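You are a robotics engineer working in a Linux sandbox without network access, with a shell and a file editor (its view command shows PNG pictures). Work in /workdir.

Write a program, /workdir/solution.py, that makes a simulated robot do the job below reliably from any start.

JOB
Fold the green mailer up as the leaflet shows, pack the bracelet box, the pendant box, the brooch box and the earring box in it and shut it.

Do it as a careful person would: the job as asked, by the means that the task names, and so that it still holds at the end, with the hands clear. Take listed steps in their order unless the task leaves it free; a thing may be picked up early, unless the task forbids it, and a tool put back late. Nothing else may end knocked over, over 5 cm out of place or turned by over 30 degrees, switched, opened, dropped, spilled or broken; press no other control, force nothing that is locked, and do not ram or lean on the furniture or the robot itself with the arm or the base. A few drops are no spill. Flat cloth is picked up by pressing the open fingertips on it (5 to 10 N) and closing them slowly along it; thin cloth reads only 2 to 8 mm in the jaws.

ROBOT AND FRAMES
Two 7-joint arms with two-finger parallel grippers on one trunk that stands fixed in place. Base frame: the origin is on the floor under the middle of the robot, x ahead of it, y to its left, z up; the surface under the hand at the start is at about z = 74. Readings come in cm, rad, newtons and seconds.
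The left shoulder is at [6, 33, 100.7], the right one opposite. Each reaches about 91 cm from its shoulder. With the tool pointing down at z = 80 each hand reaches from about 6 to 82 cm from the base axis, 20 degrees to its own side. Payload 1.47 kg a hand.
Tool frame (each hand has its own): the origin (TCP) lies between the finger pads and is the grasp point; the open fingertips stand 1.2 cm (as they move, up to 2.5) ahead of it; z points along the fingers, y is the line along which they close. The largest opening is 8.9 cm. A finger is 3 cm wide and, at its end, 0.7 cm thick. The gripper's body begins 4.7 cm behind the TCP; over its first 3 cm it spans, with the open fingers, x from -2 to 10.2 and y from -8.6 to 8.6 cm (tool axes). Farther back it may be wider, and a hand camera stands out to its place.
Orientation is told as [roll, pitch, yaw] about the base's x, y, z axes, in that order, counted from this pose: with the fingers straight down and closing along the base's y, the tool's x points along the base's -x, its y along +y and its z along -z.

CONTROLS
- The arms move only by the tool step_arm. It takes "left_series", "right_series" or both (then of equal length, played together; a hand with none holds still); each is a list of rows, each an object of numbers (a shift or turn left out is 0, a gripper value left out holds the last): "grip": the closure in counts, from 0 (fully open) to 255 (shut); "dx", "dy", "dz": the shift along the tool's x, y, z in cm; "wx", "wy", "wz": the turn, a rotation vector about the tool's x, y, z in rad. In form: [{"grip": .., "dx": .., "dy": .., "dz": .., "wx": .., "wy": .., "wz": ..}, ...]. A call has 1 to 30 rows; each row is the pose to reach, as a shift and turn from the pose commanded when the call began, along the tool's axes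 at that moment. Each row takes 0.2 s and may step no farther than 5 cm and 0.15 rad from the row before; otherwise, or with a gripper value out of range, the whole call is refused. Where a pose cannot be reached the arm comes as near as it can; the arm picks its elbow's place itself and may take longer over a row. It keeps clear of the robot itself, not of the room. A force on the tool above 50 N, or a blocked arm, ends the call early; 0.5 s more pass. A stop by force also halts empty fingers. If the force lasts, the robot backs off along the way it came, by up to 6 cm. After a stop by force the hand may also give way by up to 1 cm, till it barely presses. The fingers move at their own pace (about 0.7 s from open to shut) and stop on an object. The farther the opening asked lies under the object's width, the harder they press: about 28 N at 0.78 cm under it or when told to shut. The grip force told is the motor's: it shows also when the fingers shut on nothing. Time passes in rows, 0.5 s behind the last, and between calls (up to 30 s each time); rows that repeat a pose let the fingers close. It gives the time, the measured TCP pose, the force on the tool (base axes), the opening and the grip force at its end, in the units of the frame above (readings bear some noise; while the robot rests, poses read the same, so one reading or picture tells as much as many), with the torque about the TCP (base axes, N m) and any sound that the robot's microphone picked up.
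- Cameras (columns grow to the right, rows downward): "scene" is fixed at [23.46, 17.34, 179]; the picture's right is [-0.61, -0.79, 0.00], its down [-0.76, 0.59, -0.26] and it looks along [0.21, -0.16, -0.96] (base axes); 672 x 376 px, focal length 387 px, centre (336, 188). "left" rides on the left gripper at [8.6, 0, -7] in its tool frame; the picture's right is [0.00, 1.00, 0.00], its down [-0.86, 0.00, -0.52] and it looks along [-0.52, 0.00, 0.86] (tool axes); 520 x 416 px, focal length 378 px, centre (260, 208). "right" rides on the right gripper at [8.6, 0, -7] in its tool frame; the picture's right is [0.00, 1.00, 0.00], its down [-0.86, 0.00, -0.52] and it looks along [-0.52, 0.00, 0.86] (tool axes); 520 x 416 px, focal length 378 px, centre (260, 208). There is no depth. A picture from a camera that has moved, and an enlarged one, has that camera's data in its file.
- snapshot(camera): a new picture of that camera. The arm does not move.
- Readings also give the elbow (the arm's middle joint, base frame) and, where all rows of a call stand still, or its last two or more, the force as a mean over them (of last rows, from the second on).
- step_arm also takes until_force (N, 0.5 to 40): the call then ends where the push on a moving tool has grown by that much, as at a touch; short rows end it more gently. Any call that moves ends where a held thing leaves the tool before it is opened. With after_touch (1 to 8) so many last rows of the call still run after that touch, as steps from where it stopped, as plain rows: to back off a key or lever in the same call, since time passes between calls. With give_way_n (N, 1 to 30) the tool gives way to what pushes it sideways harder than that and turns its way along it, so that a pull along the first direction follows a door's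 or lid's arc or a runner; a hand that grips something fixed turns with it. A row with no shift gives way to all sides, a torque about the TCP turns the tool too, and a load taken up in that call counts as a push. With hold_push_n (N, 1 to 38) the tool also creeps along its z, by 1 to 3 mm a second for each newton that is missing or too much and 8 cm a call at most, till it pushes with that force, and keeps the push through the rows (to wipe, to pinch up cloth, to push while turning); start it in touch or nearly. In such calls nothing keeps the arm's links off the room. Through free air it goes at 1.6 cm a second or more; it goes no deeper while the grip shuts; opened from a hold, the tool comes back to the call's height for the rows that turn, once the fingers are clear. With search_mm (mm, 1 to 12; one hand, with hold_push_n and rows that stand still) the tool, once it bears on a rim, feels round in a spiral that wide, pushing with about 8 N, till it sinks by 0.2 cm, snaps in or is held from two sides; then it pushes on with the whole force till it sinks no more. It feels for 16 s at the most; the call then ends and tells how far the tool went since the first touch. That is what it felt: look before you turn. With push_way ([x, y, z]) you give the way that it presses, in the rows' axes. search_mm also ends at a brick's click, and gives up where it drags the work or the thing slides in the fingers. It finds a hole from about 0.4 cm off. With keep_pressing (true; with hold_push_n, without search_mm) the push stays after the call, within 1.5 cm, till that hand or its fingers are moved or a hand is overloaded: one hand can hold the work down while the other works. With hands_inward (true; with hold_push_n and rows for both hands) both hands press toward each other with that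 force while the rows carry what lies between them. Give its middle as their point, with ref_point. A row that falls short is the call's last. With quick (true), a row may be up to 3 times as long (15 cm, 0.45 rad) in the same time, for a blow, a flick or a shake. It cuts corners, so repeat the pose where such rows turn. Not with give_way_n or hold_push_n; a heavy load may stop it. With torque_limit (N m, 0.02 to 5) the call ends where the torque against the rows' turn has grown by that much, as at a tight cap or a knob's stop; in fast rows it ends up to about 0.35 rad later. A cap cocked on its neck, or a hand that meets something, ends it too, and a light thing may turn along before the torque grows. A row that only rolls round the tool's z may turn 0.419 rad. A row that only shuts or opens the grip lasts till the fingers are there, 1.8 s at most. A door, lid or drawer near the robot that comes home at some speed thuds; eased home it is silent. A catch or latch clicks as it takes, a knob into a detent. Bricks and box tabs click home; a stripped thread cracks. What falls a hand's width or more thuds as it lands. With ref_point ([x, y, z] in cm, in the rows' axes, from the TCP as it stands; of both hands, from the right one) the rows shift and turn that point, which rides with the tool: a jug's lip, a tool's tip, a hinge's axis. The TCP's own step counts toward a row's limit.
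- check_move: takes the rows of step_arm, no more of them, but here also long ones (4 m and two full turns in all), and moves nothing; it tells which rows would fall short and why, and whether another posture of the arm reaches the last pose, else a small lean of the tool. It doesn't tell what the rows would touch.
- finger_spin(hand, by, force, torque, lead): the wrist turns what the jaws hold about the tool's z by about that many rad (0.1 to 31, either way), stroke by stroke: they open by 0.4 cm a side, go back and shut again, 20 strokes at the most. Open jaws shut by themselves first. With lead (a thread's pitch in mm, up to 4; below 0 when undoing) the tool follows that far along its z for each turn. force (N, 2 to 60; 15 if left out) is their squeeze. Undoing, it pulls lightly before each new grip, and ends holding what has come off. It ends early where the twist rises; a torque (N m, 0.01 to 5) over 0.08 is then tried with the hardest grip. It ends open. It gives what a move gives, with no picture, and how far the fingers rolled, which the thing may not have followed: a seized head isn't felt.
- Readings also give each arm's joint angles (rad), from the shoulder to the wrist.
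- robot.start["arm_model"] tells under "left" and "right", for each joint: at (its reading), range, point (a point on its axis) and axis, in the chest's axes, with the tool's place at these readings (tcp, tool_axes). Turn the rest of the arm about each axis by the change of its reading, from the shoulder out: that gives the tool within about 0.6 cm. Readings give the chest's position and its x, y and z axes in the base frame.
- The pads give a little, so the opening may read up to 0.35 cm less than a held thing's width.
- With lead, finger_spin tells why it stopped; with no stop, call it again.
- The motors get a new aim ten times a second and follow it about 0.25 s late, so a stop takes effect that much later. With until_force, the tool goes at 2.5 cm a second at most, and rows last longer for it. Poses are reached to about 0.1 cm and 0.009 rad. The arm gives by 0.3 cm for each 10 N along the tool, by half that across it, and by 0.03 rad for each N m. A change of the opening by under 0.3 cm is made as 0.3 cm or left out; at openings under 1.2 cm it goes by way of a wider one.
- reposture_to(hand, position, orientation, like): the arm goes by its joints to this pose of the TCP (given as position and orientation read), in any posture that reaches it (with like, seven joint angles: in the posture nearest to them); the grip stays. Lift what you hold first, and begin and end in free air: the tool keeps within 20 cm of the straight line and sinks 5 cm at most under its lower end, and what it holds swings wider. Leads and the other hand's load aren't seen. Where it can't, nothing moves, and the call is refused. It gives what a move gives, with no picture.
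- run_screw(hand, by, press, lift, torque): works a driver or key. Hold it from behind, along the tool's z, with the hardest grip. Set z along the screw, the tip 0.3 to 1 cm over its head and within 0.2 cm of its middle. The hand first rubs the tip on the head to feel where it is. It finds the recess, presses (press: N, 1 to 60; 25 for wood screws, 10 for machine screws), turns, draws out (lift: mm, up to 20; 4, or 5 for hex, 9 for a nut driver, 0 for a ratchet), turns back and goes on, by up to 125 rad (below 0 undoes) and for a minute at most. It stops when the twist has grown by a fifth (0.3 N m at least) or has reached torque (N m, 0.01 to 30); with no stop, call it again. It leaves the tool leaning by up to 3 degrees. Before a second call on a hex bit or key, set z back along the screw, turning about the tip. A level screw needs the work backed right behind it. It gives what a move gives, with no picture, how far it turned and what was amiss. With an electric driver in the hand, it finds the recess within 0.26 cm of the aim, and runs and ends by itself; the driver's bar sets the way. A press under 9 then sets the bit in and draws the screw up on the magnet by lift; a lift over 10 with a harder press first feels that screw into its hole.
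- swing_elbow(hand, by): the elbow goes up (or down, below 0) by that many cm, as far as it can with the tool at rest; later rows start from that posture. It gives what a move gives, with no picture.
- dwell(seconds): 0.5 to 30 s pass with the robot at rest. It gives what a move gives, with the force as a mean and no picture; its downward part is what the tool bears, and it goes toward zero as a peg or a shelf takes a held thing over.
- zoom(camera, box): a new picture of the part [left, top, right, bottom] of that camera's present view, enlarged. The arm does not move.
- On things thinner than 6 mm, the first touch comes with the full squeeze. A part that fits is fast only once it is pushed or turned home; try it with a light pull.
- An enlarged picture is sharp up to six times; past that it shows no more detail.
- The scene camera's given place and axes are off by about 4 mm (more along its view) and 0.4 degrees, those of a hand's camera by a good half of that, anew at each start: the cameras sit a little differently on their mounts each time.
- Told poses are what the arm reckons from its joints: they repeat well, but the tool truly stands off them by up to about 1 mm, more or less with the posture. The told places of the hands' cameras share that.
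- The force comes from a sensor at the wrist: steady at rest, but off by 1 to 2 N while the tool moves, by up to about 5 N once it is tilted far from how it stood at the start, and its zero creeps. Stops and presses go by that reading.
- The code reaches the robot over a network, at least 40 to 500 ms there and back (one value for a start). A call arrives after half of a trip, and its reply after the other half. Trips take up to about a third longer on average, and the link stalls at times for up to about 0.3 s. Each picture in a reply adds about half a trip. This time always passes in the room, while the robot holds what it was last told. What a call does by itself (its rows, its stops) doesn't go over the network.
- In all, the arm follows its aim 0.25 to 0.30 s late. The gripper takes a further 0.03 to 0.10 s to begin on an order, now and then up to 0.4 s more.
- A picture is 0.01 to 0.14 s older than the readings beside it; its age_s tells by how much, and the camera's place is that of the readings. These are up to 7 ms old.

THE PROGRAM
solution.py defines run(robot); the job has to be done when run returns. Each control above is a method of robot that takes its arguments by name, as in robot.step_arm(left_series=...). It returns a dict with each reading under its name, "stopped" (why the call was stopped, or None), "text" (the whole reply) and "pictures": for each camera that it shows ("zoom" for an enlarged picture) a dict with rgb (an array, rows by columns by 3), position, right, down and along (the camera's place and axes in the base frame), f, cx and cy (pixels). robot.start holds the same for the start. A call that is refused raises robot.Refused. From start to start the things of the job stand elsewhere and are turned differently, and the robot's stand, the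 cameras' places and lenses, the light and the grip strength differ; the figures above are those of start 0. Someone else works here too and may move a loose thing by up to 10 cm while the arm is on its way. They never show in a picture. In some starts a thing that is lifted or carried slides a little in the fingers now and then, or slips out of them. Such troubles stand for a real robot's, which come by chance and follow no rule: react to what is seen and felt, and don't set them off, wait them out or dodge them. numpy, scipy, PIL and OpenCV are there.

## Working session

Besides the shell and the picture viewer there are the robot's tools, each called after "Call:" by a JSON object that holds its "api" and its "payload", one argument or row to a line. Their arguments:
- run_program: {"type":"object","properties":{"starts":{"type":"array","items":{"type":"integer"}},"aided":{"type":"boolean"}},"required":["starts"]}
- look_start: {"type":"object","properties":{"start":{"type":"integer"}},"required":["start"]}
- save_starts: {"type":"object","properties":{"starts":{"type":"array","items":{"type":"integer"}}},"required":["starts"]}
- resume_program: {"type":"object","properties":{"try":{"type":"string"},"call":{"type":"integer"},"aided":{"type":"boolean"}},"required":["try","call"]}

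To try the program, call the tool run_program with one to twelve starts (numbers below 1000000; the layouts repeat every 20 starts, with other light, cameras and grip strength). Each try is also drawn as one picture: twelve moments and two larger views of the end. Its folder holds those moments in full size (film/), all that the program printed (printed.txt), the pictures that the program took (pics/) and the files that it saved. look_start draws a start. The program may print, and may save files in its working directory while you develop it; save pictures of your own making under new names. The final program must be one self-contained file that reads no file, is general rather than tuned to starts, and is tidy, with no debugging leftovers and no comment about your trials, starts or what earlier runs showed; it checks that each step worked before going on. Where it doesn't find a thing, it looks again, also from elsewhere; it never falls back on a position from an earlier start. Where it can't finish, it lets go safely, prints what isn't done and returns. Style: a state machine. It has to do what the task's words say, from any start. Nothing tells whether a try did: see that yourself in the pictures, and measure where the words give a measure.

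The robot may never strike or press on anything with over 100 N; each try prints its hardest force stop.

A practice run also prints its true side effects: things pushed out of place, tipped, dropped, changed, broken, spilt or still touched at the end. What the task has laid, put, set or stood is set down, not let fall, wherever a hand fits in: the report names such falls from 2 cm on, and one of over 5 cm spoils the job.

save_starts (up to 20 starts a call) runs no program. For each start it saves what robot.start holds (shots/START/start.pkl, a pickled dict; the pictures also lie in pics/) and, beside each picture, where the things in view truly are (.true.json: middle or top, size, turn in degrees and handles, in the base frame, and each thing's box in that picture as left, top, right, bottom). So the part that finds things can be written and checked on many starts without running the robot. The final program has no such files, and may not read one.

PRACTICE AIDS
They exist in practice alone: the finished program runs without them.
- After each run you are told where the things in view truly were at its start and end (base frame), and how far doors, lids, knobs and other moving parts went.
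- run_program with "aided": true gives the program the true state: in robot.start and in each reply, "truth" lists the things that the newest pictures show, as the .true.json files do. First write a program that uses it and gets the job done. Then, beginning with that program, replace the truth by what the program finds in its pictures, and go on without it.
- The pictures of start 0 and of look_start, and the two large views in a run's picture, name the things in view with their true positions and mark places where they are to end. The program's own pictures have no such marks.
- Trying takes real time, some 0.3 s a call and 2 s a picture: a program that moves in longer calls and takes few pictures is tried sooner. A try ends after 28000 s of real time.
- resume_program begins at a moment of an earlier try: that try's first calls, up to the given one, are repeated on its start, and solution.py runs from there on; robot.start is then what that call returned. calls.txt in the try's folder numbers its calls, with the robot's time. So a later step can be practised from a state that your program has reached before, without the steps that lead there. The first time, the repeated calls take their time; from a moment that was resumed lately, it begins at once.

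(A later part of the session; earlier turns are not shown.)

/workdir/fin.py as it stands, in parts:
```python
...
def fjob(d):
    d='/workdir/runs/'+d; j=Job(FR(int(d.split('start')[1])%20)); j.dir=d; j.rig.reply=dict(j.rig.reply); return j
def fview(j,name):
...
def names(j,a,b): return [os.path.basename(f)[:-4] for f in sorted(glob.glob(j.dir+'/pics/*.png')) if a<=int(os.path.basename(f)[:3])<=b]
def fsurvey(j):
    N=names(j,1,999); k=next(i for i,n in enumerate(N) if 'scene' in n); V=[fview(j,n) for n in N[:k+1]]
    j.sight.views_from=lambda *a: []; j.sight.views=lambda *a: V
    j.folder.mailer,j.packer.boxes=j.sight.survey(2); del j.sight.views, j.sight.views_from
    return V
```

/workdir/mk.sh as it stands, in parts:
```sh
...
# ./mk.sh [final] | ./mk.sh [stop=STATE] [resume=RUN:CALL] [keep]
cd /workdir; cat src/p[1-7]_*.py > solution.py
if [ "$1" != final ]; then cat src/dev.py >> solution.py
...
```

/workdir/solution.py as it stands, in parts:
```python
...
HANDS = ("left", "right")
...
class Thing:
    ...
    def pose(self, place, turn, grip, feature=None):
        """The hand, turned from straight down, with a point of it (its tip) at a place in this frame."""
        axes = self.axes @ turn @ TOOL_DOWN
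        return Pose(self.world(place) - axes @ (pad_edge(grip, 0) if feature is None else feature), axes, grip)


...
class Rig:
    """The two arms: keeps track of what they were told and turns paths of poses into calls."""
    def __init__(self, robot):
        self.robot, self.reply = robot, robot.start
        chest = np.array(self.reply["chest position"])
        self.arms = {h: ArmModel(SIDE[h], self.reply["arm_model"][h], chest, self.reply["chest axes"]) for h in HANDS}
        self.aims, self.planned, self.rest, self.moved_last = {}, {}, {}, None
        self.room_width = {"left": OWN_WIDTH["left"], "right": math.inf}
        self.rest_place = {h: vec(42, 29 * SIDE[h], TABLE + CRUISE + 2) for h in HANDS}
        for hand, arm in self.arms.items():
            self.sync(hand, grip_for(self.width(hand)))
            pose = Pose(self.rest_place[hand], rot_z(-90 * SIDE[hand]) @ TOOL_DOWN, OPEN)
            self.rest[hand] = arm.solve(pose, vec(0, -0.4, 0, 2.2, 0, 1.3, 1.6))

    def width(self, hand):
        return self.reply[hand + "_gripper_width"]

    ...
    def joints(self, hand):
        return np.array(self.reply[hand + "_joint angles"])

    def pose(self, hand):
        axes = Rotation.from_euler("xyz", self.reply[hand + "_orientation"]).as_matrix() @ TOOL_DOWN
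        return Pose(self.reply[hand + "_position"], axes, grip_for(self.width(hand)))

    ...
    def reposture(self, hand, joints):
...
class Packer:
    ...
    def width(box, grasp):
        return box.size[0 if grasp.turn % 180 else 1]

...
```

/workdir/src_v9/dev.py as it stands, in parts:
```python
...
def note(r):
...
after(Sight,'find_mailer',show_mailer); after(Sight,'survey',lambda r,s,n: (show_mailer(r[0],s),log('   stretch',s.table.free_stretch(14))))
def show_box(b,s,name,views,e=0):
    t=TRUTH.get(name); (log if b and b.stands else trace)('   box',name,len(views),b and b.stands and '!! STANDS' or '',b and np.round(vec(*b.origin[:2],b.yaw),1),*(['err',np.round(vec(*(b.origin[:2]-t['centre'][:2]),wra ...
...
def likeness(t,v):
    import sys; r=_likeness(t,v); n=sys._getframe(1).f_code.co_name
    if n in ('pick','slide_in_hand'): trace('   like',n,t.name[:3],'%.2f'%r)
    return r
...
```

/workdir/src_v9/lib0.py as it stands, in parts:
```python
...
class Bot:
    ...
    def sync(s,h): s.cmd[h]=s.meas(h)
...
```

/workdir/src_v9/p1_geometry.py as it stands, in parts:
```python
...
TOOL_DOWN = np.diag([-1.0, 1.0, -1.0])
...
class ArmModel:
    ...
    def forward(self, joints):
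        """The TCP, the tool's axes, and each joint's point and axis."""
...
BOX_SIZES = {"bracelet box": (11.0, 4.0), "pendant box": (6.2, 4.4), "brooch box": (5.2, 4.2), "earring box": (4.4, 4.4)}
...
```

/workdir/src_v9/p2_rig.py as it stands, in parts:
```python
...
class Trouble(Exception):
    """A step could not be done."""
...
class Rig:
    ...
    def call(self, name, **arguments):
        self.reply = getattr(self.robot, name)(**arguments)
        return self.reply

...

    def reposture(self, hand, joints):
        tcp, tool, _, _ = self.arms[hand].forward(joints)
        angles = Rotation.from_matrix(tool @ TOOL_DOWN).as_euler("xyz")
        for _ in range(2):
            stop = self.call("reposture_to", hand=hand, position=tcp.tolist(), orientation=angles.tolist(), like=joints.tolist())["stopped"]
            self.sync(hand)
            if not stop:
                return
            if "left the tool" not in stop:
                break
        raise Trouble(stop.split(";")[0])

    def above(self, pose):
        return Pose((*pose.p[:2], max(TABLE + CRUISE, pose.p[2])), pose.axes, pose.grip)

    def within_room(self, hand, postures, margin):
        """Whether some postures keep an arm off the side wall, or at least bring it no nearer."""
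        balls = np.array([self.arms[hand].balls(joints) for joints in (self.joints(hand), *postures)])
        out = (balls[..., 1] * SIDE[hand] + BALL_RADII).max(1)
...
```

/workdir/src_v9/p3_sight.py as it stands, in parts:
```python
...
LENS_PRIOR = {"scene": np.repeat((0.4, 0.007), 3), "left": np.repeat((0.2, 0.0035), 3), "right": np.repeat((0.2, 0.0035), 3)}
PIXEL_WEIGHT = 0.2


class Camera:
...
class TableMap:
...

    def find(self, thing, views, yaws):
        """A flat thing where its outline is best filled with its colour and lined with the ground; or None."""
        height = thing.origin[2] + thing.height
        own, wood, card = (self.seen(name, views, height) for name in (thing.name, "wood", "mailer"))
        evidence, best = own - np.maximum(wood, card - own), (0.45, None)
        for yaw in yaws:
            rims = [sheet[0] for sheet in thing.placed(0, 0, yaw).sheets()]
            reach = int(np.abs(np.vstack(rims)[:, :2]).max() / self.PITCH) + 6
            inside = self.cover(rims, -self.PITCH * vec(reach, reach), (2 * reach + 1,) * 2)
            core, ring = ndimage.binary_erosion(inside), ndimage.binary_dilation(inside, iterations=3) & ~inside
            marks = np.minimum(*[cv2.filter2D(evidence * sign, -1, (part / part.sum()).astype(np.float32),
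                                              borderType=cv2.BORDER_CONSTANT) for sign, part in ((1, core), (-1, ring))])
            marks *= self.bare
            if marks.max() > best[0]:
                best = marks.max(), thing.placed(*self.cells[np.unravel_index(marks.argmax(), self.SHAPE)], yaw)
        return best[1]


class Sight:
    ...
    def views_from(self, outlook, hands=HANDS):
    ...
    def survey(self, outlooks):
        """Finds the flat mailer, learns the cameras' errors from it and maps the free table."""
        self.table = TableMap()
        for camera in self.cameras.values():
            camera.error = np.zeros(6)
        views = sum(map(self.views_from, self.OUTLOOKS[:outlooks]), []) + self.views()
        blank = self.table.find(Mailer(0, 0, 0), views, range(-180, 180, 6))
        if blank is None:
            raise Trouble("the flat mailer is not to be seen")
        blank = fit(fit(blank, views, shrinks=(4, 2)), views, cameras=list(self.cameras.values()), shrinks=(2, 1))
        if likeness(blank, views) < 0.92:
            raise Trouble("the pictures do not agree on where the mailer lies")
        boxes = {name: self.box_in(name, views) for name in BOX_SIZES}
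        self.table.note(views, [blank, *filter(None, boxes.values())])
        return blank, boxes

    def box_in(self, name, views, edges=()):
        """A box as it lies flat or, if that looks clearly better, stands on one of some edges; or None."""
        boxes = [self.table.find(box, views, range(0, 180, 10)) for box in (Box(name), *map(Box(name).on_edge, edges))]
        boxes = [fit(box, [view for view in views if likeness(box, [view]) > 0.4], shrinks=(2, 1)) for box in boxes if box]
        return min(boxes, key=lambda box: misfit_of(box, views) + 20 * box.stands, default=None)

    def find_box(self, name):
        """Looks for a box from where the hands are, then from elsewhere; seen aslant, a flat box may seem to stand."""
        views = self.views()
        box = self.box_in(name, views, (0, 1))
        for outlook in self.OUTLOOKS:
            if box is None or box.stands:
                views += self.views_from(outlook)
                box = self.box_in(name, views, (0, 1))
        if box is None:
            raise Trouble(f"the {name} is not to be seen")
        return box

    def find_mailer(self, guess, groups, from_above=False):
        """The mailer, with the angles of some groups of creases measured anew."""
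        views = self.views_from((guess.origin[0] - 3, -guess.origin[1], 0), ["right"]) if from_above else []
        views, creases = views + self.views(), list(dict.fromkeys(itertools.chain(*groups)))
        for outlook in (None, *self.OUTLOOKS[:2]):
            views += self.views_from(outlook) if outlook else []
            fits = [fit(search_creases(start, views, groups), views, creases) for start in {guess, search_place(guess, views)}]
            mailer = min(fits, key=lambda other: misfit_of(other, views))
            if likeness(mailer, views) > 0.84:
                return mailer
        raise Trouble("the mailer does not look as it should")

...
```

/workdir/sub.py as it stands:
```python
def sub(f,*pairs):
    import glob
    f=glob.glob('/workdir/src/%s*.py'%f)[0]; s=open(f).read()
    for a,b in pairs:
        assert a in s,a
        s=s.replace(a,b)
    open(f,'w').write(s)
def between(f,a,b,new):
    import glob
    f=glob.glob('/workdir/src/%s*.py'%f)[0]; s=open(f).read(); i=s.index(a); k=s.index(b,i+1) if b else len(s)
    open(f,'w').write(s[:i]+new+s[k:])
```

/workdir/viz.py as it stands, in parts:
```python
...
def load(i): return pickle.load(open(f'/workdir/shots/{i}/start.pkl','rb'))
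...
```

```bash
cd /workdir && sed -n 1,200p src/p4_fold.py
```

```text
# ----------------------------------------------------------------------------- folding

def tilted(back=0.0, left=0.0, roll=0.0):
    """A turn of the upright hand: rolled about itself, its top leaning to the left and toward the lid."""
    return rot_y(back) @ rot_x(-left) @ rot_z(roll)


def span(first, last, pitch):
    return np.linspace(first, last, math.ceil(abs(last - first) / pitch) + 1)


SIDES_AND_ROLLS = [(side, roll * side) for roll in (-1, 1) for side in (1, -1)]


class Folder:
    """The moves that fold the mailer. self.mailer tells where it is believed to lie."""

    def __init__(self, rig, sight):
        self.rig, self.sight, self.mailer, self.roll = rig, sight, None, 1

    def local(self, hand, feature):
        return self.mailer.local(self.rig.pose(hand).point(feature))

    def shift(self, hand, *shifts, step=2.0):
        """Moves a hand from where it truly is by shifts in the mailer's frame."""
        self.rig.sync(hand)
        places = np.cumsum(shifts, axis=0) @ self.mailer.axes.T
        self.rig.go(hand, *[self.rig.aims[hand].moved(p) for p in places], step=step)
        self.rig.sync(hand)

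    def come_first(self, hand, pose, gap):
        """Brings a hand over the mailer while nothing holds that, and looks whether it is still there."""
        self.rig.come(hand, pose, gap)
        self.sight.confirm(self.mailer, hand)

    def hold_down(self, hand, pose, force, gap=4.0):
        """Presses the mailer onto the table and keeps it so."""
        self.come_first(hand, pose, gap)
        self.rig.go(hand, pose.moved(UP * 2), pose.moved(UP * 0.6), step=1.5)
        self.rig.push(hand, force, -UP, keep_pressing=True)

    def let_up(self, hand):
        self.shift(hand, UP * 1.5, step=0.5)
        self.rig.retire(hand)

    def pinch(self, hand, what, least=0.15, most=0.8):
        self.rig.grip(hand, SHUT)
        if not least < self.rig.width(hand) < most:
            raise Trouble(f"the fingers read {self.rig.width(hand):.2f} cm on {what}")

    def draw_to(self, hand, goal):
        """Slides the mailer, which the hand grips, to another place."""
        pose, turn = self.rig.aims[hand], goal.axes @ self.mailer.axes.T
        self.rig.go(hand, Pose(goal.world(self.mailer.local(pose.p)), turn @ pose.axes, pose.grip), step=1.5, turn=0.07)
        self.mailer = self.mailer.placed(*goal.origin[:2], goal.yaw)

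    # The back crease is broken in from the front: the base is swung up while the back wall is held flat.

    def swung(self, side, angle, radius, lean, grip=OPEN, finger=1, off=0.0):
        """The lifting hand at the front wall while the base is swung up by an angle."""
        place = (WALL_X - radius * cos(angle) + off * sin(angle), 3.5 * side, radius * sin(angle) + off * cos(angle))
        return self.mailer.pose(place, tilted(-lean, 0, 90 * self.roll), grip, pad_edge(grip, finger * self.roll))

    def carrying(self, mailer, side, base=0.0, wall=70.0):
        """The hand that holds the front wall, with the base swung up by an angle."""
        hinge = vec(WALL_X - 2 * WALL_X * cos(base), 3.5 * side, 0.15 + 0.3 * cos(base) + 2 * WALL_X * sin(base))
        return mailer.pose(hinge + 2.7 * vec(-cos(wall), 0, sin(wall)), tilted(wall - 90, 0, 90 * self.roll), SHUT)

    def swing_paths(self, option, goal):
        side, self.roll = option
        hold = self.mailer.pose((8.4, side, 0.6), tilted(0, -47 * side, 180), SHUT)
        rows = ((0, 18, 3.5), (32, 17, 3.5), (24, 21.5, 3.5), (22, 21, 20), (0, 17, 20), (45, 17, 20), (70, 14, 20), (80, 14, 10))
        carry = [self.carrying(self.mailer, side, 45), self.carrying(self.mailer, side), self.carrying(goal, side),
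                 self.carrying(goal.shifted(-3, 0), side, wall=58).moved(UP * 4)]
        return {HAND[-side]: [hold], HAND[side]: [self.swung(side, *row) for row in rows] + carry}

    def lift_edge(self, hand, first, last, force):
        """Takes the front edge up along its arc by the friction of a pad that is pushed against it."""
        outward, angles = -self.mailer.axes[:, 0], span(first, last, 32)
        for start, end in zip(angles, angles[1:]):
            pose, middle = self.rig.aims[hand], (start + end) / 2
            arc = [pose.moved(17.2 * (outward * (cos(a) - cos(start)) + UP * (sin(a) - sin(start))))
                   for a in span(start, end, 2.2)[1:]]
            self.rig.push(hand, force, -outward * cos(middle) - UP * sin(middle), arc)

    def lift_base(self, side):
        """Lifts the front edge far enough to leave it standing off the table."""
        rig, hand, inward = self.rig, HAND[side], self.mailer.axes[:, 0]
        rig.come(hand, self.swung(side, 0, 17.9, 3.5), 0.7)
        rig.go(hand, self.swung(side, 0, 17.9, 3.5, off=-0.08), step=0.3)
        rig.push(hand, 10, inward, rows=10)
        miss = self.local(hand, pad_edge(OPEN, self.roll))[0] + 11.52
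        if abs(miss) > 0.8:
            raise Trouble("the finger has missed the mailer's front edge")
        self.mailer = self.mailer.shifted(miss, 0)
        self.lift_edge(hand, 0, 32, 10)
        self.shift(hand, vec(-5, 0, 0))

    def scoop_front_wall(self, side):
        """Takes the raised edge on a pad, swings the base up and grips the front wall."""
        rig, hand, inward = self.rig, HAND[side], self.mailer.axes[:, 0]
        rig.go(hand, self.swung(side, 22, 21, 20), self.swung(side, 0, 18, 20, off=2.5))
        rig.go(hand, self.swung(side, 0, 17.8, 20, off=0.42), step=0.6)
        rig.push(hand, 4, inward, rows=12)
        self.lift_edge(hand, 7, 47, 4)
        rig.go(hand, self.swung(side, 55, 14.8, 20), self.swung(side, 63, 14.3, 20), self.swung(side, 70, 14, 20), step=1.2)
        rig.go(hand, *[self.swung(side, 70, 14, 20, grip) for grip in (50, 100, 150, 200, 230, SHUT)])
        self.pinch(hand, "the front wall")

    def lay_and_square(self, side, goal):
        """Lays the base down again, draws the mailer to its working place and lets go."""
        rig, hand = self.rig, HAND[side]
        rig.go(hand, *[self.carrying(self.mailer, side, a) for a in span(52, 0, 7)])
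        rig.go(hand, *[self.carrying(self.mailer.towards(goal, t), side) for t in span(0, 1, 0.07)])
        self.mailer = self.mailer.towards(goal, 1)
        rig.go(hand, self.carrying(goal, side, wall=58))
        rig.go(hand, *[goal.pose((-7.3 - 0.5 * k, 3.5 * side, 2.6 - 0.3 * k), tilted(-32, 0, 90 * self.roll), grip,
                                 pad_edge(grip, self.roll)) for k, grip in enumerate((230, 190, 150, 110, 70))])
        self.shift(hand, vec(-2.5, 0, -0.3), vec(-0.5, 0, 4))
        rig.retire(hand)

    def break_back_crease(self, goal):
        rig = self.rig
        option = rig.choose(SIDES_AND_ROLLS, lambda o: self.swing_paths(o, goal))
        side = option[0]
        self.hold_down(HAND[-side], self.swing_paths(option, goal)[HAND[-side]][0], 28)
        self.lift_base(side)
        self.scoop_front_wall(side)
        rig.go(HAND[side], *[self.swung(side, a, 14, 90 - a, SHUT, 0, 0.15) for a in (74, 78, 82, 76, 70)],
               *[self.carrying(self.mailer, side, a) for a in (64, 58)])
        self.let_up(HAND[-side])
        self.lay_and_square(side, goal)

    # A crease springs back by about 60 degrees, so the long walls are folded that far past upright.

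    def on_wall(self, end, y, angle, radius, back, left=0.0):
        """The shut hand with an edge of its tip on the outside of the front (-1) or back (1) wall."""
        place = (end * (WALL_X + radius * cos(angle) + 0.15 * sin(angle)), y, 0.15 + radius * sin(angle) - 0.15 * cos(angle))
        return self.mailer.pose(place, tilted(back, left, 90 * self.roll), SHUT, self.pressing_edge(end))

    def pressing_edge(self, end):
        return vec(0, end * self.roll * 0.7, tip_ahead(SHUT))

    def press_wall(self, hand, end, y, back, angle):
        """Presses a wall that is folded far over on, until its measured angle is the one asked."""
        rig, aim, reached = self.rig, 133.0, 133.0
        for _ in range(7):
            aim += min(10.0, angle - reached + 0.5)
            rig.go(hand, self.on_wall(end, y, aim, 5.1, back), step=0.3)
            x, _, z = self.local(hand, self.pressing_edge(end))
            reached = math.degrees(math.atan2(z - 0.15, end * x - WALL_X)) - 1.5
            if reached > angle - 0.7 or np.linalg.norm(rig.force(hand)) > 34:
                break
        rig.go(hand, *[self.on_wall(end, y, a, 5.1, back) for a in span(aim, 130, 5)])

    def on_flap(self, side, grip=20):
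        return self.mailer.pose((0, 17.4 * side, CARD + 0.3), tilted(0, 14 * side, -90 * side), grip)

    def rock_onto_base(self):
        """Tips a mailer that has come to rest on its lid back onto its base."""
        side = self.rig.choose((-1, 1), lambda s: {HAND[s]: [self.on_flap(s, SHUT)]})
        self.hold_down(HAND[side], self.on_flap(side, SHUT), 10, 7)
        self.mailer = self.mailer.folded({"base": 0.0})
        self.let_up(HAND[side])

    def back_wall_path(self, option):
        """From behind the tuck flap's edge up and over, then down the lid to the back wall."""
        side, self.roll, lean = option

        def at(angle, radius):
            back, left = np.interp(angle, (60, 130), (-8, 8)), np.interp(angle, (50, 100), (lean * side, 0))
            return self.on_wall(1, -2.0 * side, angle, radius, back, left).moved(UP * np.interp(angle, (25, 60, 68), (-2.3, -1.3, 0)))
        start = min(self.mailer.folds["back"], 60)
        path = [at(start, 23.8).moved(UP * -1.3)]
        path += [at(a, np.interp(a, (60, 68, 90), (22.2, 20.6, 19.5))) for a in span(start + 5, 133, 6)]
        return path + [at(133, r) for r in (15, 10, 5.1)]

    def raise_back_wall(self, angle):
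        rig = self.rig
        option = rig.choose([(*o, lean) for lean in (0, 20, 38) for o in SIDES_AND_ROLLS],
                            lambda o: {HAND[-o[0]]: [self.on_flap(-o[0])], HAND[o[0]]: self.back_wall_path(o)[::3]})
        side, hand, path = option[0], HAND[option[0]], self.back_wall_path(option)
        self.hold_down(HAND[-side], self.on_flap(-side), 36)
        rig.come(hand, path[0])
        rig.go(hand, path[0], step=1.5)
        rig.go(hand, *path[1:-3])
        rig.go(hand, *path[-3:], step=2.5)
        self.press_wall(hand, 1, -2.0 * side, 8, angle)
        rig.go(hand, *path[:-16:-1])
        rig.retire(hand)
        self.let_up(HAND[-side])

    def near_holder(self, side):
        """Where the front wall is pushed: as near the holding hand as the camera allows, lest the mailer spin."""
        return -side * (6.8 if self.roll == -side else 3.5)

    def front_wall_path(self, option):
        side, self.roll = option
```

```bash
cd /workdir && cat > ed.py <<'E'
exec(open('sub.py').read())
sub('p3',
('''PIXEL_WEIGHT = 0.2
''','''PIXEL_WEIGHT = 0.2
LIKELY, SURE = 0.45, 0.62  # marks for how well a patch matches a thing's outline
'''),
('''    def find(self, thing, views, yaws):''','''    def find(self, thing, views, yaws, least=LIKELY):'''),
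('''card - own), (0.45, None)''','''card - own), (least, None)'''),
('''        boxes = {name: self.box_in(name, views) for name in BOX_SIZES}
        self.table.note(views, [blank, *filter(None, boxes.values())])
''','''        boxes = {name: self.box_in(name, views, SURE if outlooks < 4 else LIKELY) for name in BOX_SIZES}
        if not all(boxes.values()):
            raise Trouble("not all of the boxes are to be seen")
        self.table.note(views, [blank, *boxes.values()])
'''),
('''    def box_in(self, name, views, edges=()):''','''    def box_in(self, name, views, least=LIKELY, edges=()):'''),
('''range(0, 180, 10)) for box in''','''range(0, 180, 10), least) for box in'''),
)
between('p3','    def find_box(self, name):','    def find_mailer(','''    def find_box(self, name):
        """Looks for a box from where the hands are, then from elsewhere, until it is plainly seen lying flat."""
        views = self.views()
        for outlook in self.OUTLOOKS:
            box = self.box_in(name, views, SURE, (0, 1))
            if box and not box.stands:
                return box
            views += self.views_from(outlook)
        box = self.box_in(name, views, LIKELY, (0, 1))
        if box is None:
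            raise Trouble(f"the {name} is not to be seen")
        return box

''')
E
python3 ed.py; sed -i 's/def show_box(b,s,name,views,e=0):/def show_box(b,s,name,views,*e):/' src/dev.py; grep -n "class Box" -A48 src/p1_geometry.py; cat t45.py | head -3; grep -n "def load" -A6 viz.py
```

```text
444:class Box(Thing):
445-    """A jewellery box; its origin is the middle of its underside and its x runs along its length."""
446-
447-    height, stands = 1.7, False
448-
449-    def __init__(self, name, origin=(0, 0, TABLE), yaw=0.0):
450-        super().__init__(name, origin, yaw, {})
451-        self.size = vec(*BOX_SIZES[name])
452-
453-    def on_edge(self, edge):
454-        """The box as it stands on a long (0) or a short (1) edge."""
455-        other = copy.copy(self)
456-        other.size, other.height, other.stands = vec(self.size[edge], self.height), self.size[1 - edge], True
457-        return other
458-
459-    def sheets(self):
460-        return self.block(self.size, self.height)
exec(open('/workdir/fin.py').read())
j=fjob('095_start134'); V0=fsurvey(j)
print({n:b and (b.origin[:2].round(1),round(b.yaw)) for n,b in j.packer.boxes.items()})
34:def load(i): return pickle.load(open(f'/workdir/shots/{i}/start.pkl','rb'))
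35-def truth(i):
36-    T={}
37-    for c in ['scene','left','right']:
38-        for t in json.load(open(f'/workdir/shots/{i}/pics/000_{c}.true.json'))['things']: T[t['name']]=t
39-    return T
40-def true_mailer(i):
```

Call:
{"api": "save_starts", "payload": {
  "starts": [135,134]
}}

```text
shots/135: start.pkl, pics/000_scene.true.json, pics/000_right.true.json, pics/000_left.true.json
shots/134: start.pkl, pics/000_scene.true.json, pics/000_right.true.json, pics/000_left.true.json
```

```bash
cd /workdir && python3 - <<'E'
import pickle
s=pickle.load(open('shots/135/start.pkl','rb'))
import glob
code=''.join(open(f).read() for f in sorted(glob.glob('src/p[1-7]_*.py')))
code+='''
ARMS=%r
class P:
    def __init__(s,r): s.r=r; s.Refused=r.Refused; s.start=dict(r.start); s.start['arm_model']=ARMS
    def __getattr__(s,n): return getattr(s.r,n)
def run(robot):
    rig=Rig(P(robot))
    for h in HANDS: print(h,rig.pose(h).p.round(1),rig.width(h),rig.joints(h),rig.rest[h].round(2))
    h=max(HANDS,key=rig.width)
    for k in range(4):
        try:
            rig.reposture(h,rig.rest[h]); print(k,'ok'); break
        except robot.Refused as e: print(k,e)
'''%(s['arm_model'],)
open('solution.py','w').write(code)
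E
```

```text
(no output)
```

Call:
{"api": "resume_program", "payload": {
  "try": "095_start135",
  "call": 76
}}

```text
start 135: the program ran to its end; ended at 158 s after 1 calls; force stops 0; side effects: mailer front is still touched; picture: runs/097_start135/film.png
truly, at the start (base frame, cm): green mailer middle [56.6, 4.3, 74.1], turned -116.0 degrees; bracelet box middle [60.9, 36.9, 74.8], turned -160.0 degrees; green mailer inside top [56.9, 4.1, 74.3], turned -116.0 degrees; pendant box middle [51.9, -30.2, 74.8], turned 123.0 degrees; brooch box middle [74.5, -27.3, 74.8], turned 83.0 degrees; earring box middle [46.6, 27.1, 74.8], turned 114.0 degrees; green mailer left front ear middle [54.3, 18.8, 74.1], turned to -0.0 degrees (shut 90.0, open 0.0); green mailer front wall middle [48.9, 8.1, 74.1], turned to 0.0 degrees (shut 90.0, open 0.0); green mailer left outer wall middle [62.2, 15.8, 74.1], turned to -0.0 degrees (shut 90.0, open 0.0); green mailer left wall top middle [63.7, 18.7, 74.1], turned to 0.0 degrees (shut 90.0, open 0.0); green mailer left inner wall middle [65.1, 21.6, 74.1], turned to 0.0 degrees (shut 90.0, open 0.0); green mailer right inner wall middle [48.0, -13.0, 74.1], turned to 0.0 degrees (shut 90.0, open 0.0); green mailer right wall top middle [49.4, -10.1, 74.1], turned to 0.0 degrees (shut 90.0, open 0.0); green mailer right outer wall middle [50.9, -7.2, 74.1], turned to -0.0 degrees (shut 90.0, open 0.0); green mailer right front ear middle [43.7, -2.7, 74.1], turned to -0.0 degrees (shut 90.0, open 0.0); green mailer left back ear middle [69.5, 11.3, 74.1], turned to 0.0 degrees (shut 90.0, open 0.0)
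truly, at the end (base frame, cm): green mailer middle [59.2, 2.9, 79.4], turned -116.0 degrees; bracelet box middle [60.9, 36.9, 74.8], turned -160.0 degrees; green mailer inside top [59.4, 2.8, 79.1], turned -116.0 degrees; pendant box middle [52.1, -36.6, 74.8], turned 123.0 degrees; brooch box middle [74.5, -27.3, 74.8], turned 83.0 degrees; earring box middle [46.7, 31.9, 74.8], turned 114.0 degrees; green mailer front wall middle [55.7, 4.6, 87.0], turned to 8.8 degrees (shut 90.0, open 0.0); green mailer right front ear middle [50.5, -6.2, 86.9], turned to 0.0 degrees (shut 90.0, open 0.0); green mailer right outer wall middle [53.6, -8.6, 79.4], turned to 0.9 degrees (shut 90.0, open 0.0); green mailer left front ear middle [61.0, 15.3, 86.9], turned to 0.0 degrees (shut 90.0, open 0.0); green mailer right wall top middle [52.1, -11.5, 79.4], turned to -0.0 degrees (shut 90.0, open 0.0); green mailer back wall middle [64.3, 0.4, 74.3], turned to 57.6 degrees (shut 90.0, open 0.0); green mailer right inner wall middle [50.8, -14.5, 79.4], turned to -0.0 degrees (shut 90.0, open 0.0); green mailer left outer wall middle [64.8, 14.4, 79.4], turned to 0.8 degrees (shut 90.0, open 0.0); green mailer right back ear middle [58.9, -10.3, 74.3], turned to -0.2 degrees (shut 90.0, open 0.0); green mailer left wall top middle [66.3, 17.3, 79.4], turned to -0.0 degrees (shut 90.0, open 0.0)
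truly, parts that move: green mailer left front ear turns from 90 (shut) to 0 (open) degrees: -0 at the start, -0 to -0 on the way, 0 at the end; green mailer front wall turns from 90 (shut) to 0 (open) degrees: 0 at the start, 0 to 10.8 on the way, 8.8 at the end; green mailer left outer wall turns from 90 (shut) to 0 (open) degrees: -0 at the start, -0 to 3.1 on the way, 0.8 at the end; green mailer left wall top turns from 90 (shut) to 0 (open) degrees: 0 at the start, 0 to 0 on the way, -0 at the end; green mailer left inner wall turns from 90 (shut) to 0 (open) degrees: 0 at the start, 0 to 0 on the way, 0 at the end; green mailer right inner wall turns from 90 (shut) to 0 (open) degrees: 0 at the start, 0 to 0 on the way, -0 at the end; green mailer right wall top turns from 90 (shut) to 0 (open) degrees: 0 at the start, 0 to 0 on the way, -0 at the end; green mailer right outer wall turns from 90 (shut) to 0 (open) degrees: -0 at the start, -0 to 3 on the way, 0.9 at the end
left [ 64.6   1.2 100.2] 8.88 [-0.195  1.101  1.121  0.857 -0.117  1.504  0.066] [ 0.04 -0.4   0.06  2.25  0.02  1.29  1.66]
right [53.6  1.9 88.8] 0.27 [ 0.386  0.431  0.405  1.787 -0.641  0.932  0.019] [ 0.04 -0.4   0.06  2.25  0.02  1.29  1.66]
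0 ok
```

```bash
cd /workdir && cat > ed.py <<'E'
exec(open('sub.py').read())
between('p2','    def reposture(self, hand, joints):','    def above(self','''    def reposture(self, hand, joints):
        """Takes an arm to a posture; a call that is refused is made again."""
        tcp, tool, _, _ = self.arms[hand].forward(joints)
        goal = dict(position=tcp.tolist(), orientation=Rotation.from_matrix(tool @ TOOL_DOWN).as_euler("xyz").tolist())
        for _ in range(3):
            try:
                stop = self.call("reposture_to", hand=hand, like=joints.tolist(), **goal)["stopped"]
            except self.robot.Refused as refusal:
                stop = str(refusal)
                continue
            self.sync(hand)
            if not stop:
                return
            if "left the tool" not in stop:
                break
        raise Trouble(stop.split(";")[0])

''')
E
python3 ed.py; ./mk.sh final; cat > t47.py <<'E'
exec(open('/workdir/fin.py').read())
j=fjob('095_start134'); V0=fsurvey(j)
print({n:b and (b.origin[:2].round(1),round(b.yaw)) for n,b in j.packer.boxes.items()})
for a,b in ((67,69),(88,90),(363,365),(372,374)):
    V=[fview(j,n) for n in names(j,a,b)]
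    for n in BOX_SIZES:
        bx=j.sight.box_in(n,V,SURE,(0,1))
        print(a,n,bx and (bx.origin.round(1),round(bx.yaw),bx.stands,[round(likeness(bx,[v]),2) for v in V]))
E
python3 t47.py; sed -n 200,380p src/p4_fold.py; cat src/p5_lid.py
```

```text
{'bracelet box': (array([49.2, 16.5]), 8), 'pendant box': (array([ 54.5, -32.1]), 49), 'brooch box': (array([ 68.7, -26.7]), 5), 'earring box': (array([45., 28.]), 3)}
67 bracelet box (array([53.8, 34.5, 74. ]), 8, False, [0.9, 0.0, 0.83])
67 pendant box (array([24.6,  8.4, 74. ]), 87, True, [0.05, 0.95, 0.1])
67 brooch box (array([ 68.7, -26.5,  74. ]), 9, False, [0.0, 0.81, 0.83])
67 earring box (array([45., 28., 74.]), 4, False, [0.94, 0.0, 0.87])
88 bracelet box (array([53.8, 34.5, 74. ]), 8, False, [0.9, 0.0, 0.83])
88 pendant box (array([24.6,  8.4, 74. ]), 87, True, [0.06, 0.95, 0.11])
88 brooch box (array([ 68.7, -26.6,  74. ]), 9, False, [0.0, 0.88, 0.83])
88 earring box (array([43., 32., 74.]), 4, False, [0.94, 0.0, 0.84])
363 bracelet box (array([41.9, -0.1, 74. ]), 89, False, [0.74, 0.74, 0.82])
363 pendant box (array([67.1, -4.6, 74. ]), 97, True, [0.0, 0.25, 0.58])
363 brooch box (array([ 68.6, -26.6,  74. ]), 9, False, [0.0, 0.86, 0.83])
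363 earring box (array([43., 32., 74.]), 4, False, [0.94, 0.0, 0.85])
372 bracelet box (array([41.9, -0.1, 74. ]), 89, False, [0.74, 0.74, 0.82])
372 pendant box (array([67.1, -4.5, 74. ]), 97, True, [0.0, 0.24, 0.58])
372 brooch box (array([ 68.7, -26.6,  74. ]), 9, False, [0.0, 0.86, 0.83])
372 earring box (array([43., 32., 74.]), 4, False, [0.95, 0.0, 0.84])
        side, self.roll = option

        def at(angle, radius=5.1):
            return self.on_wall(-1, self.near_holder(side), angle, radius, np.interp(angle, (40, 110), (-32, -18)))
        return [at(10, 8.5)] + [at(a) for a in span(14, 133, 8)]

    def raise_front_wall(self, angle):
        rig = self.rig
        option = rig.choose(SIDES_AND_ROLLS,
                            lambda o: {HAND[-o[0]]: [self.on_flap(-o[0])], HAND[o[0]]: self.front_wall_path(o)[::4]})
        side, hand, path = option[0], HAND[option[0]], self.front_wall_path(option)
        self.hold_down(HAND[-side], self.on_flap(-side), 36)
        rig.come(hand, path[0])
        rig.go(hand, *path, step=1.5)
        self.press_wall(hand, -1, self.near_holder(side), -18, angle)
        rig.go(hand, *path[:-9:-1])
        self.shift(hand, vec(-1.5, 0, 0))
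        rig.retire(hand)
        self.let_up(HAND[-side])

    def on_front_wall(self, mailer, option, z, width):
        (side, roll), lean = option, self.mailer.folds["front"] - 90
        return mailer.pose((-WALL_X + z * sin(lean), 3.5 * side, z), tilted(lean, 0, 90 * roll), grip_for(width))

    def slide_to(self, goal):
        """Draws the mailer to another place by its upright front wall."""
        rig = self.rig
        option = rig.choose(SIDES_AND_ROLLS, lambda o: {HAND[o[0]]: [self.on_front_wall(m, o, 4, 4) for m in (self.mailer, goal)]})
        hand = HAND[option[0]]
        self.come_first(hand, self.on_front_wall(self.mailer, option, 8, 4), 1)
        rig.go(hand, *[self.on_front_wall(self.mailer, option, 4, width) for width in (4, 2, 1)], step=1.5)
        self.pinch(hand, "the front wall")
        self.draw_to(hand, goal)
        rig.grip(hand, grip_for(3))
        rig.go(hand, self.on_front_wall(goal, option, 8, 3), step=1.5)
        rig.retire(hand)

    # The ears are pushed at their feet, where the push does not bend the wall that they hang on.

    def on_base(self, side):
        """The shut hand of one side with its tip on the base."""
        return self.mailer.pose((-0.7, 3.0 * side, CARD + 0.25), tilted(-4, 14 * side), SHUT)

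    def ear_path(self, end, side):
        def at(a):
            radius = np.interp(a, (30, 90), (4.2, 4.8)) if a <= 90 else 1.9 / sin(a)
            x = WALL_X - radius * sin(a) + 0.15 * cos(a) + (1.45 if a <= 90 else -1.45)
            y = 9.49 + radius * cos(a) + 0.15 * sin(a) + 0.33
            back = np.interp(a, (60, 140), (0, -12)) if end > 0 else 0
            return self.mailer.pose((end * x, side * y, 1.15 - back / 40), tilted(back, 50 * side), SHUT)
        outward = self.mailer.axes[:, 1] * side
        return [at(-65).moved(outward * 5), at(-65)] + [at(a) for a in (*span(-48, 90, 14), *span(110, 150, 10))]

    def fold_ears(self, side):
        rig, hand, outward = self.rig, HAND[side], self.mailer.axes[:, 1] * side
        hold, paths = self.on_base(-side), [self.ear_path(end, side) for end in (-1, 1)]
        rig.choose([0], lambda _: {HAND[-side]: [hold], hand: paths[0][::5] + paths[1][::5]})
        self.hold_down(HAND[-side], hold, 30, 8)
        rig.come(hand, paths[0][0])
        for path in paths:
            rig.go(hand, path[0].moved(UP * 2), *path[:13], step=1.5)
            rig.go(hand, *path[13:], step=1.0)
            rig.go(hand, path[12], path[12].moved(outward * 8 + UP * 2), step=2.0)
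        rig.retire(hand)
        self.let_up(HAND[-side])

    # A side flap is lifted, stood up and rolled over by the inner finger; the outer finger then backs the wall.

    def at_flap(self, side, y, z, lean, width=8.9, back=0.0, finger=1, x=-0.3):
        """The hand at a side flap, placed by the pad of its outer (1) or inner (-1) finger."""
        grip = grip_for(width)
        return self.mailer.pose((x, y * side, z), tilted(back, lean * side), grip, pad_edge(grip, finger * side))

    def raising_path(self, side):
        """From under the flap's edge to the top of the upright outer wall."""
        path = [self.at_flap(side, y, z, 25, x=0) for y, z in ((21.3, 0.5), (21.1, 1.6), (20.5, 2.7), (19.5, 3.7), (18.2, 4.8))]
        return path + [self.at_flap(side, WALL_Y + r * cos(a), 0.15 + r * sin(a), 25, 8.9, -a / 11) for a, r in
                       ((40, 9.0), (52, 8.5), (62, 8.1), (72, 7.8), (81, 7.5), (89, 7.25))]

    def rolling_path(self, side):
        """The outer finger pushes the flap over; the inner one then takes its place and curls it down."""
        over = ((9.2, 7.3, 25, 8.9), (8.3, 7.2, 23, 8.2), (7.4, 7.0, 21, 6.5), (6.6, 6.8, 19, 4.5), (5.8, 6.9, 16, 2.5),
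                (5.8, 6.9, 16, 0), (5.6, 6.9, -5, 0))
        down = ((84, 3.8, 15, 6.0), (86, 3.8, 15, 4.7), (96, 3.8, 12, 4.6), (111, 3.8, 8, 4.4), (127, 4.1, 3, 4.1),
                (142, 4.7, 0, 3.7), (151, 5.4, 0, 3.4), (158, 5.8, 0, 3.0))
        return ([self.at_flap(side, *row, -8) for row in over] + [self.at_flap(side, 5.5, 7.0, -5, w, -8, -1) for w in (2, 4, 6)]
                + [self.at_flap(side, 9.3 - r * sin(a), 6.3 + r * cos(a), lean, w, -8, -1) for a, r, lean, w in down])

    def side_paths(self, side):
        """The raising and the rolling path; both are shorter for a flap that was rolled and has sprung out again."""
        folds = self.mailer.folds
        if folds["top", side] + folds["inner", side] < 60:
            return self.raising_path(side), self.rolling_path(side)
        if folds["outer", side] < 25:
            raise Trouble("the rolled flap lies too low to be taken up")
        start = min(folds["outer", side] - 14, 60)
        arc = [(start, 6.0), (start, 6.0)] + [(a, 5.0) for a in span(start, 88, 9)]
        return ([self.at_flap(side, WALL_Y + r * cos(a), 0.15 + r * sin(a), 25, 8.9, -a / 11) for a, r in arc],
                self.rolling_path(side)[11:])

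    def on_side_wall(self, side, y, z, width, x=-0.3):
        return self.mailer.pose((x, side * y, z), tilted(-8), grip_for(width))

    def pinch_ears(self, side):
        """Takes both ears of one side by their tips, so high that taking them to the floor draws the long walls upright."""
        rig, hand = self.rig, HAND[side]
        lean = 89.7 - np.dot(sorted(self.mailer.folds[wall] for wall in ("front", "back")), (0.3, 0.7))
        z = 0.5 + 5.0 * sin(np.clip(lean, 1, 15))
        self.come_first(hand, self.on_side_wall(side, 9.6, 7.5, 3.6, 0), 1)
        rig.go(hand, *[self.on_side_wall(side, y, z, w, 0.25) for y, w in ((9.6, 3.6), (9.6, 2.4), (9.5, 1.2), (9.45, 0))], step=1.5)
        self.pinch(hand, "the ears")

    def let_go_side(self, side, width):
        self.rig.grip(HAND[side], grip_for(width))
        self.shift(HAND[side], UP * 8)
        self.rig.retire(HAND[side])

    def raise_flap(self, side, path):
        """If the flap lies flat, the hand on the far side lifts the mailer, so that a pad gets under its edge."""
        rig, hand, outward = self.rig, HAND[side], self.mailer.axes[:, 1] * side
        if self.mailer.folds["outer", side] < 15:
            rig.come(hand, path[0].moved(outward * 2), 1.0)
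            rig.move({hand: [path[0].moved(outward * 2)], HAND[-side]: [rig.aims[HAND[-side]].moved(UP * 1.9)]}, step=0.5)
            rig.go(hand, path[0], step=0.7)
            rig.shift(HAND[-side], UP * -1.9, step=0.6)
        else:
            rig.come(hand, path[1].moved(outward * 1.5))
            rig.go(hand, path[1].moved(outward * 1.5), step=1.5)
        rig.go(hand, *path[1:], step=1.0)

    def lock_side(self, side):
        """Squeezes the double wall at its foot, drags it down and presses on its ridge; True if the tabs click."""
        rig, hand = self.rig, HAND[side]
        rig.go(hand, *[self.on_side_wall(side, *row) for row in ((8.95, 0.9, 2.2), (9.3, 1.0, 1.5), (9.5, 1.15, 0), (9.5, 1.2, 0))], step=0.5)
        clicked = rig.heard("click")
        self.pinch(hand, "the side wall", 0.6, 1.4)
        rig.push(hand, 28, -UP)
        clicked |= rig.heard("click")
        rig.grip(hand, grip_for(3))
        clicked |= rig.heard("click")
        rig.go(hand, self.on_side_wall(side, 9.5, 9.5, 3), step=1.5)
        rig.go(hand, *[self.on_side_wall(side, 9.5, z, 0) for z in (7.8, 6.9)], step=0.6)
        rig.push(hand, 21, -UP)
        clicked |= rig.heard("click")
        rig.go(hand, self.on_side_wall(side, 9.5, 7.8, 0), step=1)
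        rig.retire(hand)
        return clicked

    def loosen_flap(self, side):
        """Stands a flap up and lets it sink back; once the other side is finished, the ears would hold it flat."""
        rig, hand = self.rig, HAND[side]
        rig.choose([0], lambda _: {HAND[-side]: [self.on_side_wall(-side, 10, 2, 0)], hand: self.raising_path(side)[::3]})
        self.pinch_ears(-side)
        self.raise_flap(side, self.raising_path(side))
        rig.go(hand, *self.raising_path(side)[:3:-1])
        self.shift(hand, vec(0, 2 * side, 0), UP * 8)
        rig.retire(hand)
        self.let_go_side(-side, 3.6)

    def fold_side(self, side, goal):
        """The far hand takes its ears or its finished wall, draws the mailer to a place and holds it there."""
        rig, holder, finished = self.rig, HAND[-side], self.mailer.folds["top", -side] > 70
        hold = self.on_side_wall(-side, 10, 2, 0)
        rig.choose([0], lambda _: {holder: [hold, hold.moved(goal.origin - self.mailer.origin)]})
        if finished:
            self.come_first(holder, self.on_side_wall(-side, 9.5, 7.6, 4), 1)
            rig.go(holder, *[self.on_side_wall(-side, 9.5, 2.6, width) for width in (4, 2)], step=1.5)
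            self.pinch(holder, "the side wall", 0.6, 1.4)
        else:
            self.pinch_ears(-side)
        self.draw_to(holder, goal)
        raising, rolling = self.side_paths(side)
        rig.choose([0], lambda _: {HAND[side]: raising[::3] + rolling[::4]})
        self.raise_flap(side, raising)
        force = 15 if finished else 20
        rig.push(holder, force, -UP, rows=8 if finished else 20, keep_pressing=True)
        rig.go(HAND[side], *rolling, step=1.0)
        rig.shift(holder, UP * 0.04 * force)  # Ears that are pressed down make the long walls jam the inner wall.
        clicked = self.lock_side(side)
        self.let_go_side(-side, 3.4)
        return clicked

    def clear_rim(self, side):
        """Pushes into the tray whatever lies across the top of a side wall."""
        rig, hand, path = self.rig, HAND[side], [self.on_side_wall(side, y, 6.6, 0, -1.2) for y in (17, 6)]
        rig.choose([0], lambda _: {hand: path})
        rig.come(hand, path[0])
        rig.go(hand, path[0], step=1.0)
        rig.go(hand, path[1], step=2.8)
        rig.retire(hand)

    # The lid stands upright on the back wall; its wings are pushed round like the ears.

    def on_front_corner(self, side, z=3.2, width=0.0):
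        return self.mailer.pose((-2.7 + (3.2 - z) * 0.27, side * 9.5, z), tilted(-15), grip_for(width))

    def clamp_tray(self, side):
        rig, hand = self.rig, HAND[side]
        self.come_first(hand, self.on_front_corner(side, 7, 3.2), 1)
        rig.go(hand, *[self.on_front_corner(side, z, width) for z, width in ((7, 3.2), (3.2, 3.2), (3.2, 2))], step=1.5)
        self.pinch(hand, "the side wall", 0.6, 1.4)
        rig.shift(hand, UP * -0.2)

    def free_tray(self, side):
        rig, hand = self.rig, HAND[side]
        rig.grip(hand, grip_for(3.0))
        rig.go(hand, self.on_front_corner(side, 8, 3.0), step=1.5)
        rig.retire(hand)

    def wing_path(self, side):
        outward = self.mailer.axes[:, 1] * side
        places = [(9.6, 12.6), (7.3, 12.6), (5.5, 12.6), (4.0, 12.2), (2.9, 11.4), (2.2, 10.3), (2.1, 9.0), (2.2, 7.8),
                  (2.5, 6.6), (3.0, 5.4), (3.8, 4.6), (4.6, 4.6)]
        path = [self.mailer.pose((x, side * y, 12.0), rot_z(side * np.interp(y, (6, 11), (20, 0))) @ tilted(0, 70 * side, 180), SHUT)
                for x, y in places]
        return [path[0].moved(outward * 3)] + path

    def fold_wing(self, side):
        rig, hand, path = self.rig, HAND[side], self.wing_path(side)
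        rig.choose([0], lambda _: {HAND[-side]: [self.on_front_corner(-side)], hand: path[::3]})
        self.clamp_tray(-side)
        rig.come(hand, path[0])
        rig.go(hand, *path, step=1.2)
        rig.go(hand, path[9], path[7], path[6].moved(self.mailer.axes[:, 1] * side * 7), step=2)
        rig.retire(hand)
        self.free_tray(-side)

    # The tuck flap is broken in between the fingers, then held doubled over while the lid swings down.

    def at_tuck(self, side, lid, tuck, along, lean, width, finger=0, outward=0, y=4.5, roll=1):
        """The hand's tip (0), rear pad (1) or front pad (-1) on the tuck flap, or on the lid where along is below 0."""
        corner = vec(WALL_X - LID * sin(lid), y * side, LID_HINGE + LID * cos(lid))
        angle, grip = lid + (tuck if along > 0 else 0), grip_for(width)
        place = corner + along * vec(-sin(angle), 0, cos(angle)) + abs(finger) * CARD / 2 * vec(cos(angle), 0, sin(angle))
        return self.mailer.pose(place, tilted(-lean, outward * side, 90 * side * roll), grip, pad_edge(grip, -finger * side * roll))

    def break_tuck(self, side):
        rig, hand = self.rig, HAND[side]
        path = [self.at_tuck(side, -t / 8, t, 2.6, t * 7 / 8, 0, 0, 65, 5.2, -1) for t in span(0, 118, 7)]
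        first = path[0].with_grip(grip_for(5))
        rig.choose([0], lambda _: {HAND[-side]: [self.on_front_corner(-side)], hand: path[::4]})
        self.clamp_tray(-side)
        rig.come(hand, first.moved(first.axes[:, 2] * -6), 1)
        rig.go(hand, first, first.with_grip(grip_for(2)), step=1.5)
        self.pinch(hand, "the tuck flap")
        rig.go(hand, *path[1:])
        rig.go(hand, *path[:8:-1])
        rig.grip(hand, grip_for(3))
        rig.shift(hand, rig.aims[hand].axes[:, 2] * -11)
        rig.retire(hand)
        self.free_tray(-side)

    def doubling_path(self, side):
        return [self.at_tuck(side, 0, tuck, along, -15, width, -1) for tuck, along, width in
                ((45, 4.3, 5.5), (55, 4.2, 5.5), (65, 4.1, 5.5), (75, 4.0, 5.5), (85, 3.9, 5.5), (97, 3.7, 5.2),
                 (110, 3.5, 4.5), (122, 3.5, 3.9), (132, 3.5, 3.0), (134, 3.5, 2.75))]

    def shutting_path(self, side):
        path = [self.at_tuck(side, a, 134, -2.9, a - 15, 2.75, 1) for a in span(0, 68, 5)]
        path += [self.at_tuck(side, 68, 0, -2.9, lean, w, 1) for lean, w in ((40, 3.0), (27, 3.7), (15, 4.7), (8, 6))]
        return path + [self.on_lid(side, a) for a in span(72, 88, 4)]

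    def on_lid(self, side, angle):
        return self.at_tuck(side, angle, 0, -2.9, 8, 6, 1)

    def swing_lid(self, side):
        """Brings the lid down with its flaps inside the tray."""
        rig, hand = self.rig, HAND[side]
        doubling, shutting = self.doubling_path(side), self.shutting_path(side)
        rig.choose([0], lambda _: {HAND[-side]: [self.on_front_corner(-side)], hand: doubling[::3]})
        self.clamp_tray(-side)
        rig.come(hand, doubling[0])
        rig.go(hand, *doubling, step=1.0)
        self.free_tray(-side)
        for k in range(0, len(shutting), 2):
            rig.go(hand, *shutting[k:k + 2], step=1.0)
            if np.linalg.norm(rig.force(hand)) > 22:
                rig.go(hand, *shutting[k::-1])
                raise Trouble("the lid jams")

    def come_onto_lid(self, side):
        """Takes a lid that stands ajar the rest of its way down."""
        path = [self.on_lid(side, a) for a in span(min(self.mailer.folds["lid"], 84) - 4, 88, 4)]
        self.rig.choose([0], lambda _: {HAND[side]: path[::3]})
        self.come_first(HAND[side], path[0], 2)
        self.rig.go(HAND[side], *path, step=0.8)

    def press_lid(self, side):
        """Presses the lid home; the finger's height tells whether it is."""
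        hand = HAND[side]
        self.rig.push(hand, 10, -UP)
        height = self.local(hand, pad_edge(self.rig.pose(hand).grip, -side))[2]
        self.let_up(hand)
        if height > LID_HINGE + 0.35:
            raise Trouble("the lid does not go all the way down")
```

```bash
cd /workdir && grep -l "STANDS" runs/*/log.txt; grep -h -B3 -A3 "STANDS" runs/08[0-9]*/log.txt runs/090*/log.txt | cut -c1-150 | head -80; cat src/x_drop.py; ls runs | tail -70 | tr '\n' ' '
```

```text
runs/083_start26/log.txt
runs/091_start8/log.txt
runs/093_start123/log.txt
runs/094_start123/log.txt
PACK #319 t681
   seen [43.8  0.1  0.2] L0.93 err [0.1 0.1 0.2] li 0
   in False
   box pendant box 3 !! STANDS [ 50.1 -14.7   7.1] err [-0.  -0.   0.1]
   box pendant box 5 !! STANDS [ 50.1 -14.8   7.2] err [-0.  -0.1  0.2]
PACK #339 t712
   seen [44.2  9.   0.1] L0.93 err [ 0.1 -0.1  0.1] li 0(-0)
   in False
   box pendant box 3 !! STANDS [ 50.1 -14.7   7.3] err [-0.  -0.   0.3]
   box pendant box 5 !! STANDS [ 50.1 -14.8   7.2] err [ 0.  -0.1  0.2]
   put pen [ 50. -15.] [  5.9  -23.63   2.2 ] 7
PACK #353 t746
   seen [44.2  9.   0. ] L0.93 err [ 0.1 -0.1  0. ] li 0(-0)
   in False
   box pendant box 3 !! STANDS [ 50.1 -14.6   7.1] err [-0.  -0.   0.1]
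   box pendant box 5 !! STANDS [ 50.2 -14.6   7.1] err [ 0.1 -0.   0.1]
   put pen [ 50. -15.] [  5.51 -20.4    0.8 ] 7
PACK #368 t785
   seen [44.2  9.   0.1] L0.93 err [ 0.1 -0.1  0.1] li 0(-0)
DROPS={'pendant box':[],'earring box':[],'brooch box':[],'bracelet box':[6.5]}
_pp=Packer.pack_box
def pack_box(self,box,option,mailer):
    if not DROPS[box.name]: return _pp(self,box,option,mailer)
    rig,grasp,hand=self.rig,option[0],option[0].hand
    box=self.pick(box,grasp); lifted,arrived,turned,over,end=self.packing_path(box,*option,mailer)
    a,b=(abs(mailer.local(p.p)[1]) for p in (turned,over)); y=DROPS[box.name].pop(0)
    rig.go(hand,lifted,arrived,turned,turned.towards(over,(a-y)/(a-b)),step=2.5); rig.grip(hand,grip_for(rig.width(hand)+1.2)); rig.shift(hand,UP*2)
    t=TRUTH[box.name]; log('  !! DROPPED',box.name,y,mailer.local(t['centre']),t['yaw'],t['tilt'])
    self.check_hold(box,grasp)
Packer.pack_box=pack_box
077_start7 078_start16 079_start10 079_start15 079_start16 079_start20 079_start26 079_start29 079_start33 079_start41 080_start26 081_start26 082_start26 083_start26 084_start26 085_start100 085_start101 085_start102 085_start103 085_start104 085_start105 085_start106 085_start107 085_start108 085_start109 086_start110 086_start111 086_start112 086_start113 086_start114 086_start115 086_start116 086_start117 086_start118 086_start119 087_start26 088_start26 089_start26 090_start26 091_start10 091_start119 091_start2 091_start3 091_start4 091_start5 091_start7 091_start8 092_start120 092_start121 092_start122 092_start123 092_start124 092_start125 092_start126 092_start127 092_start128 092_start129 093_start123 094_start123 095_start130 095_start131 095_start132 095_start133 095_start134 095_start135 095_start136 095_start137 095_start138 095_start139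 097_start135 
```

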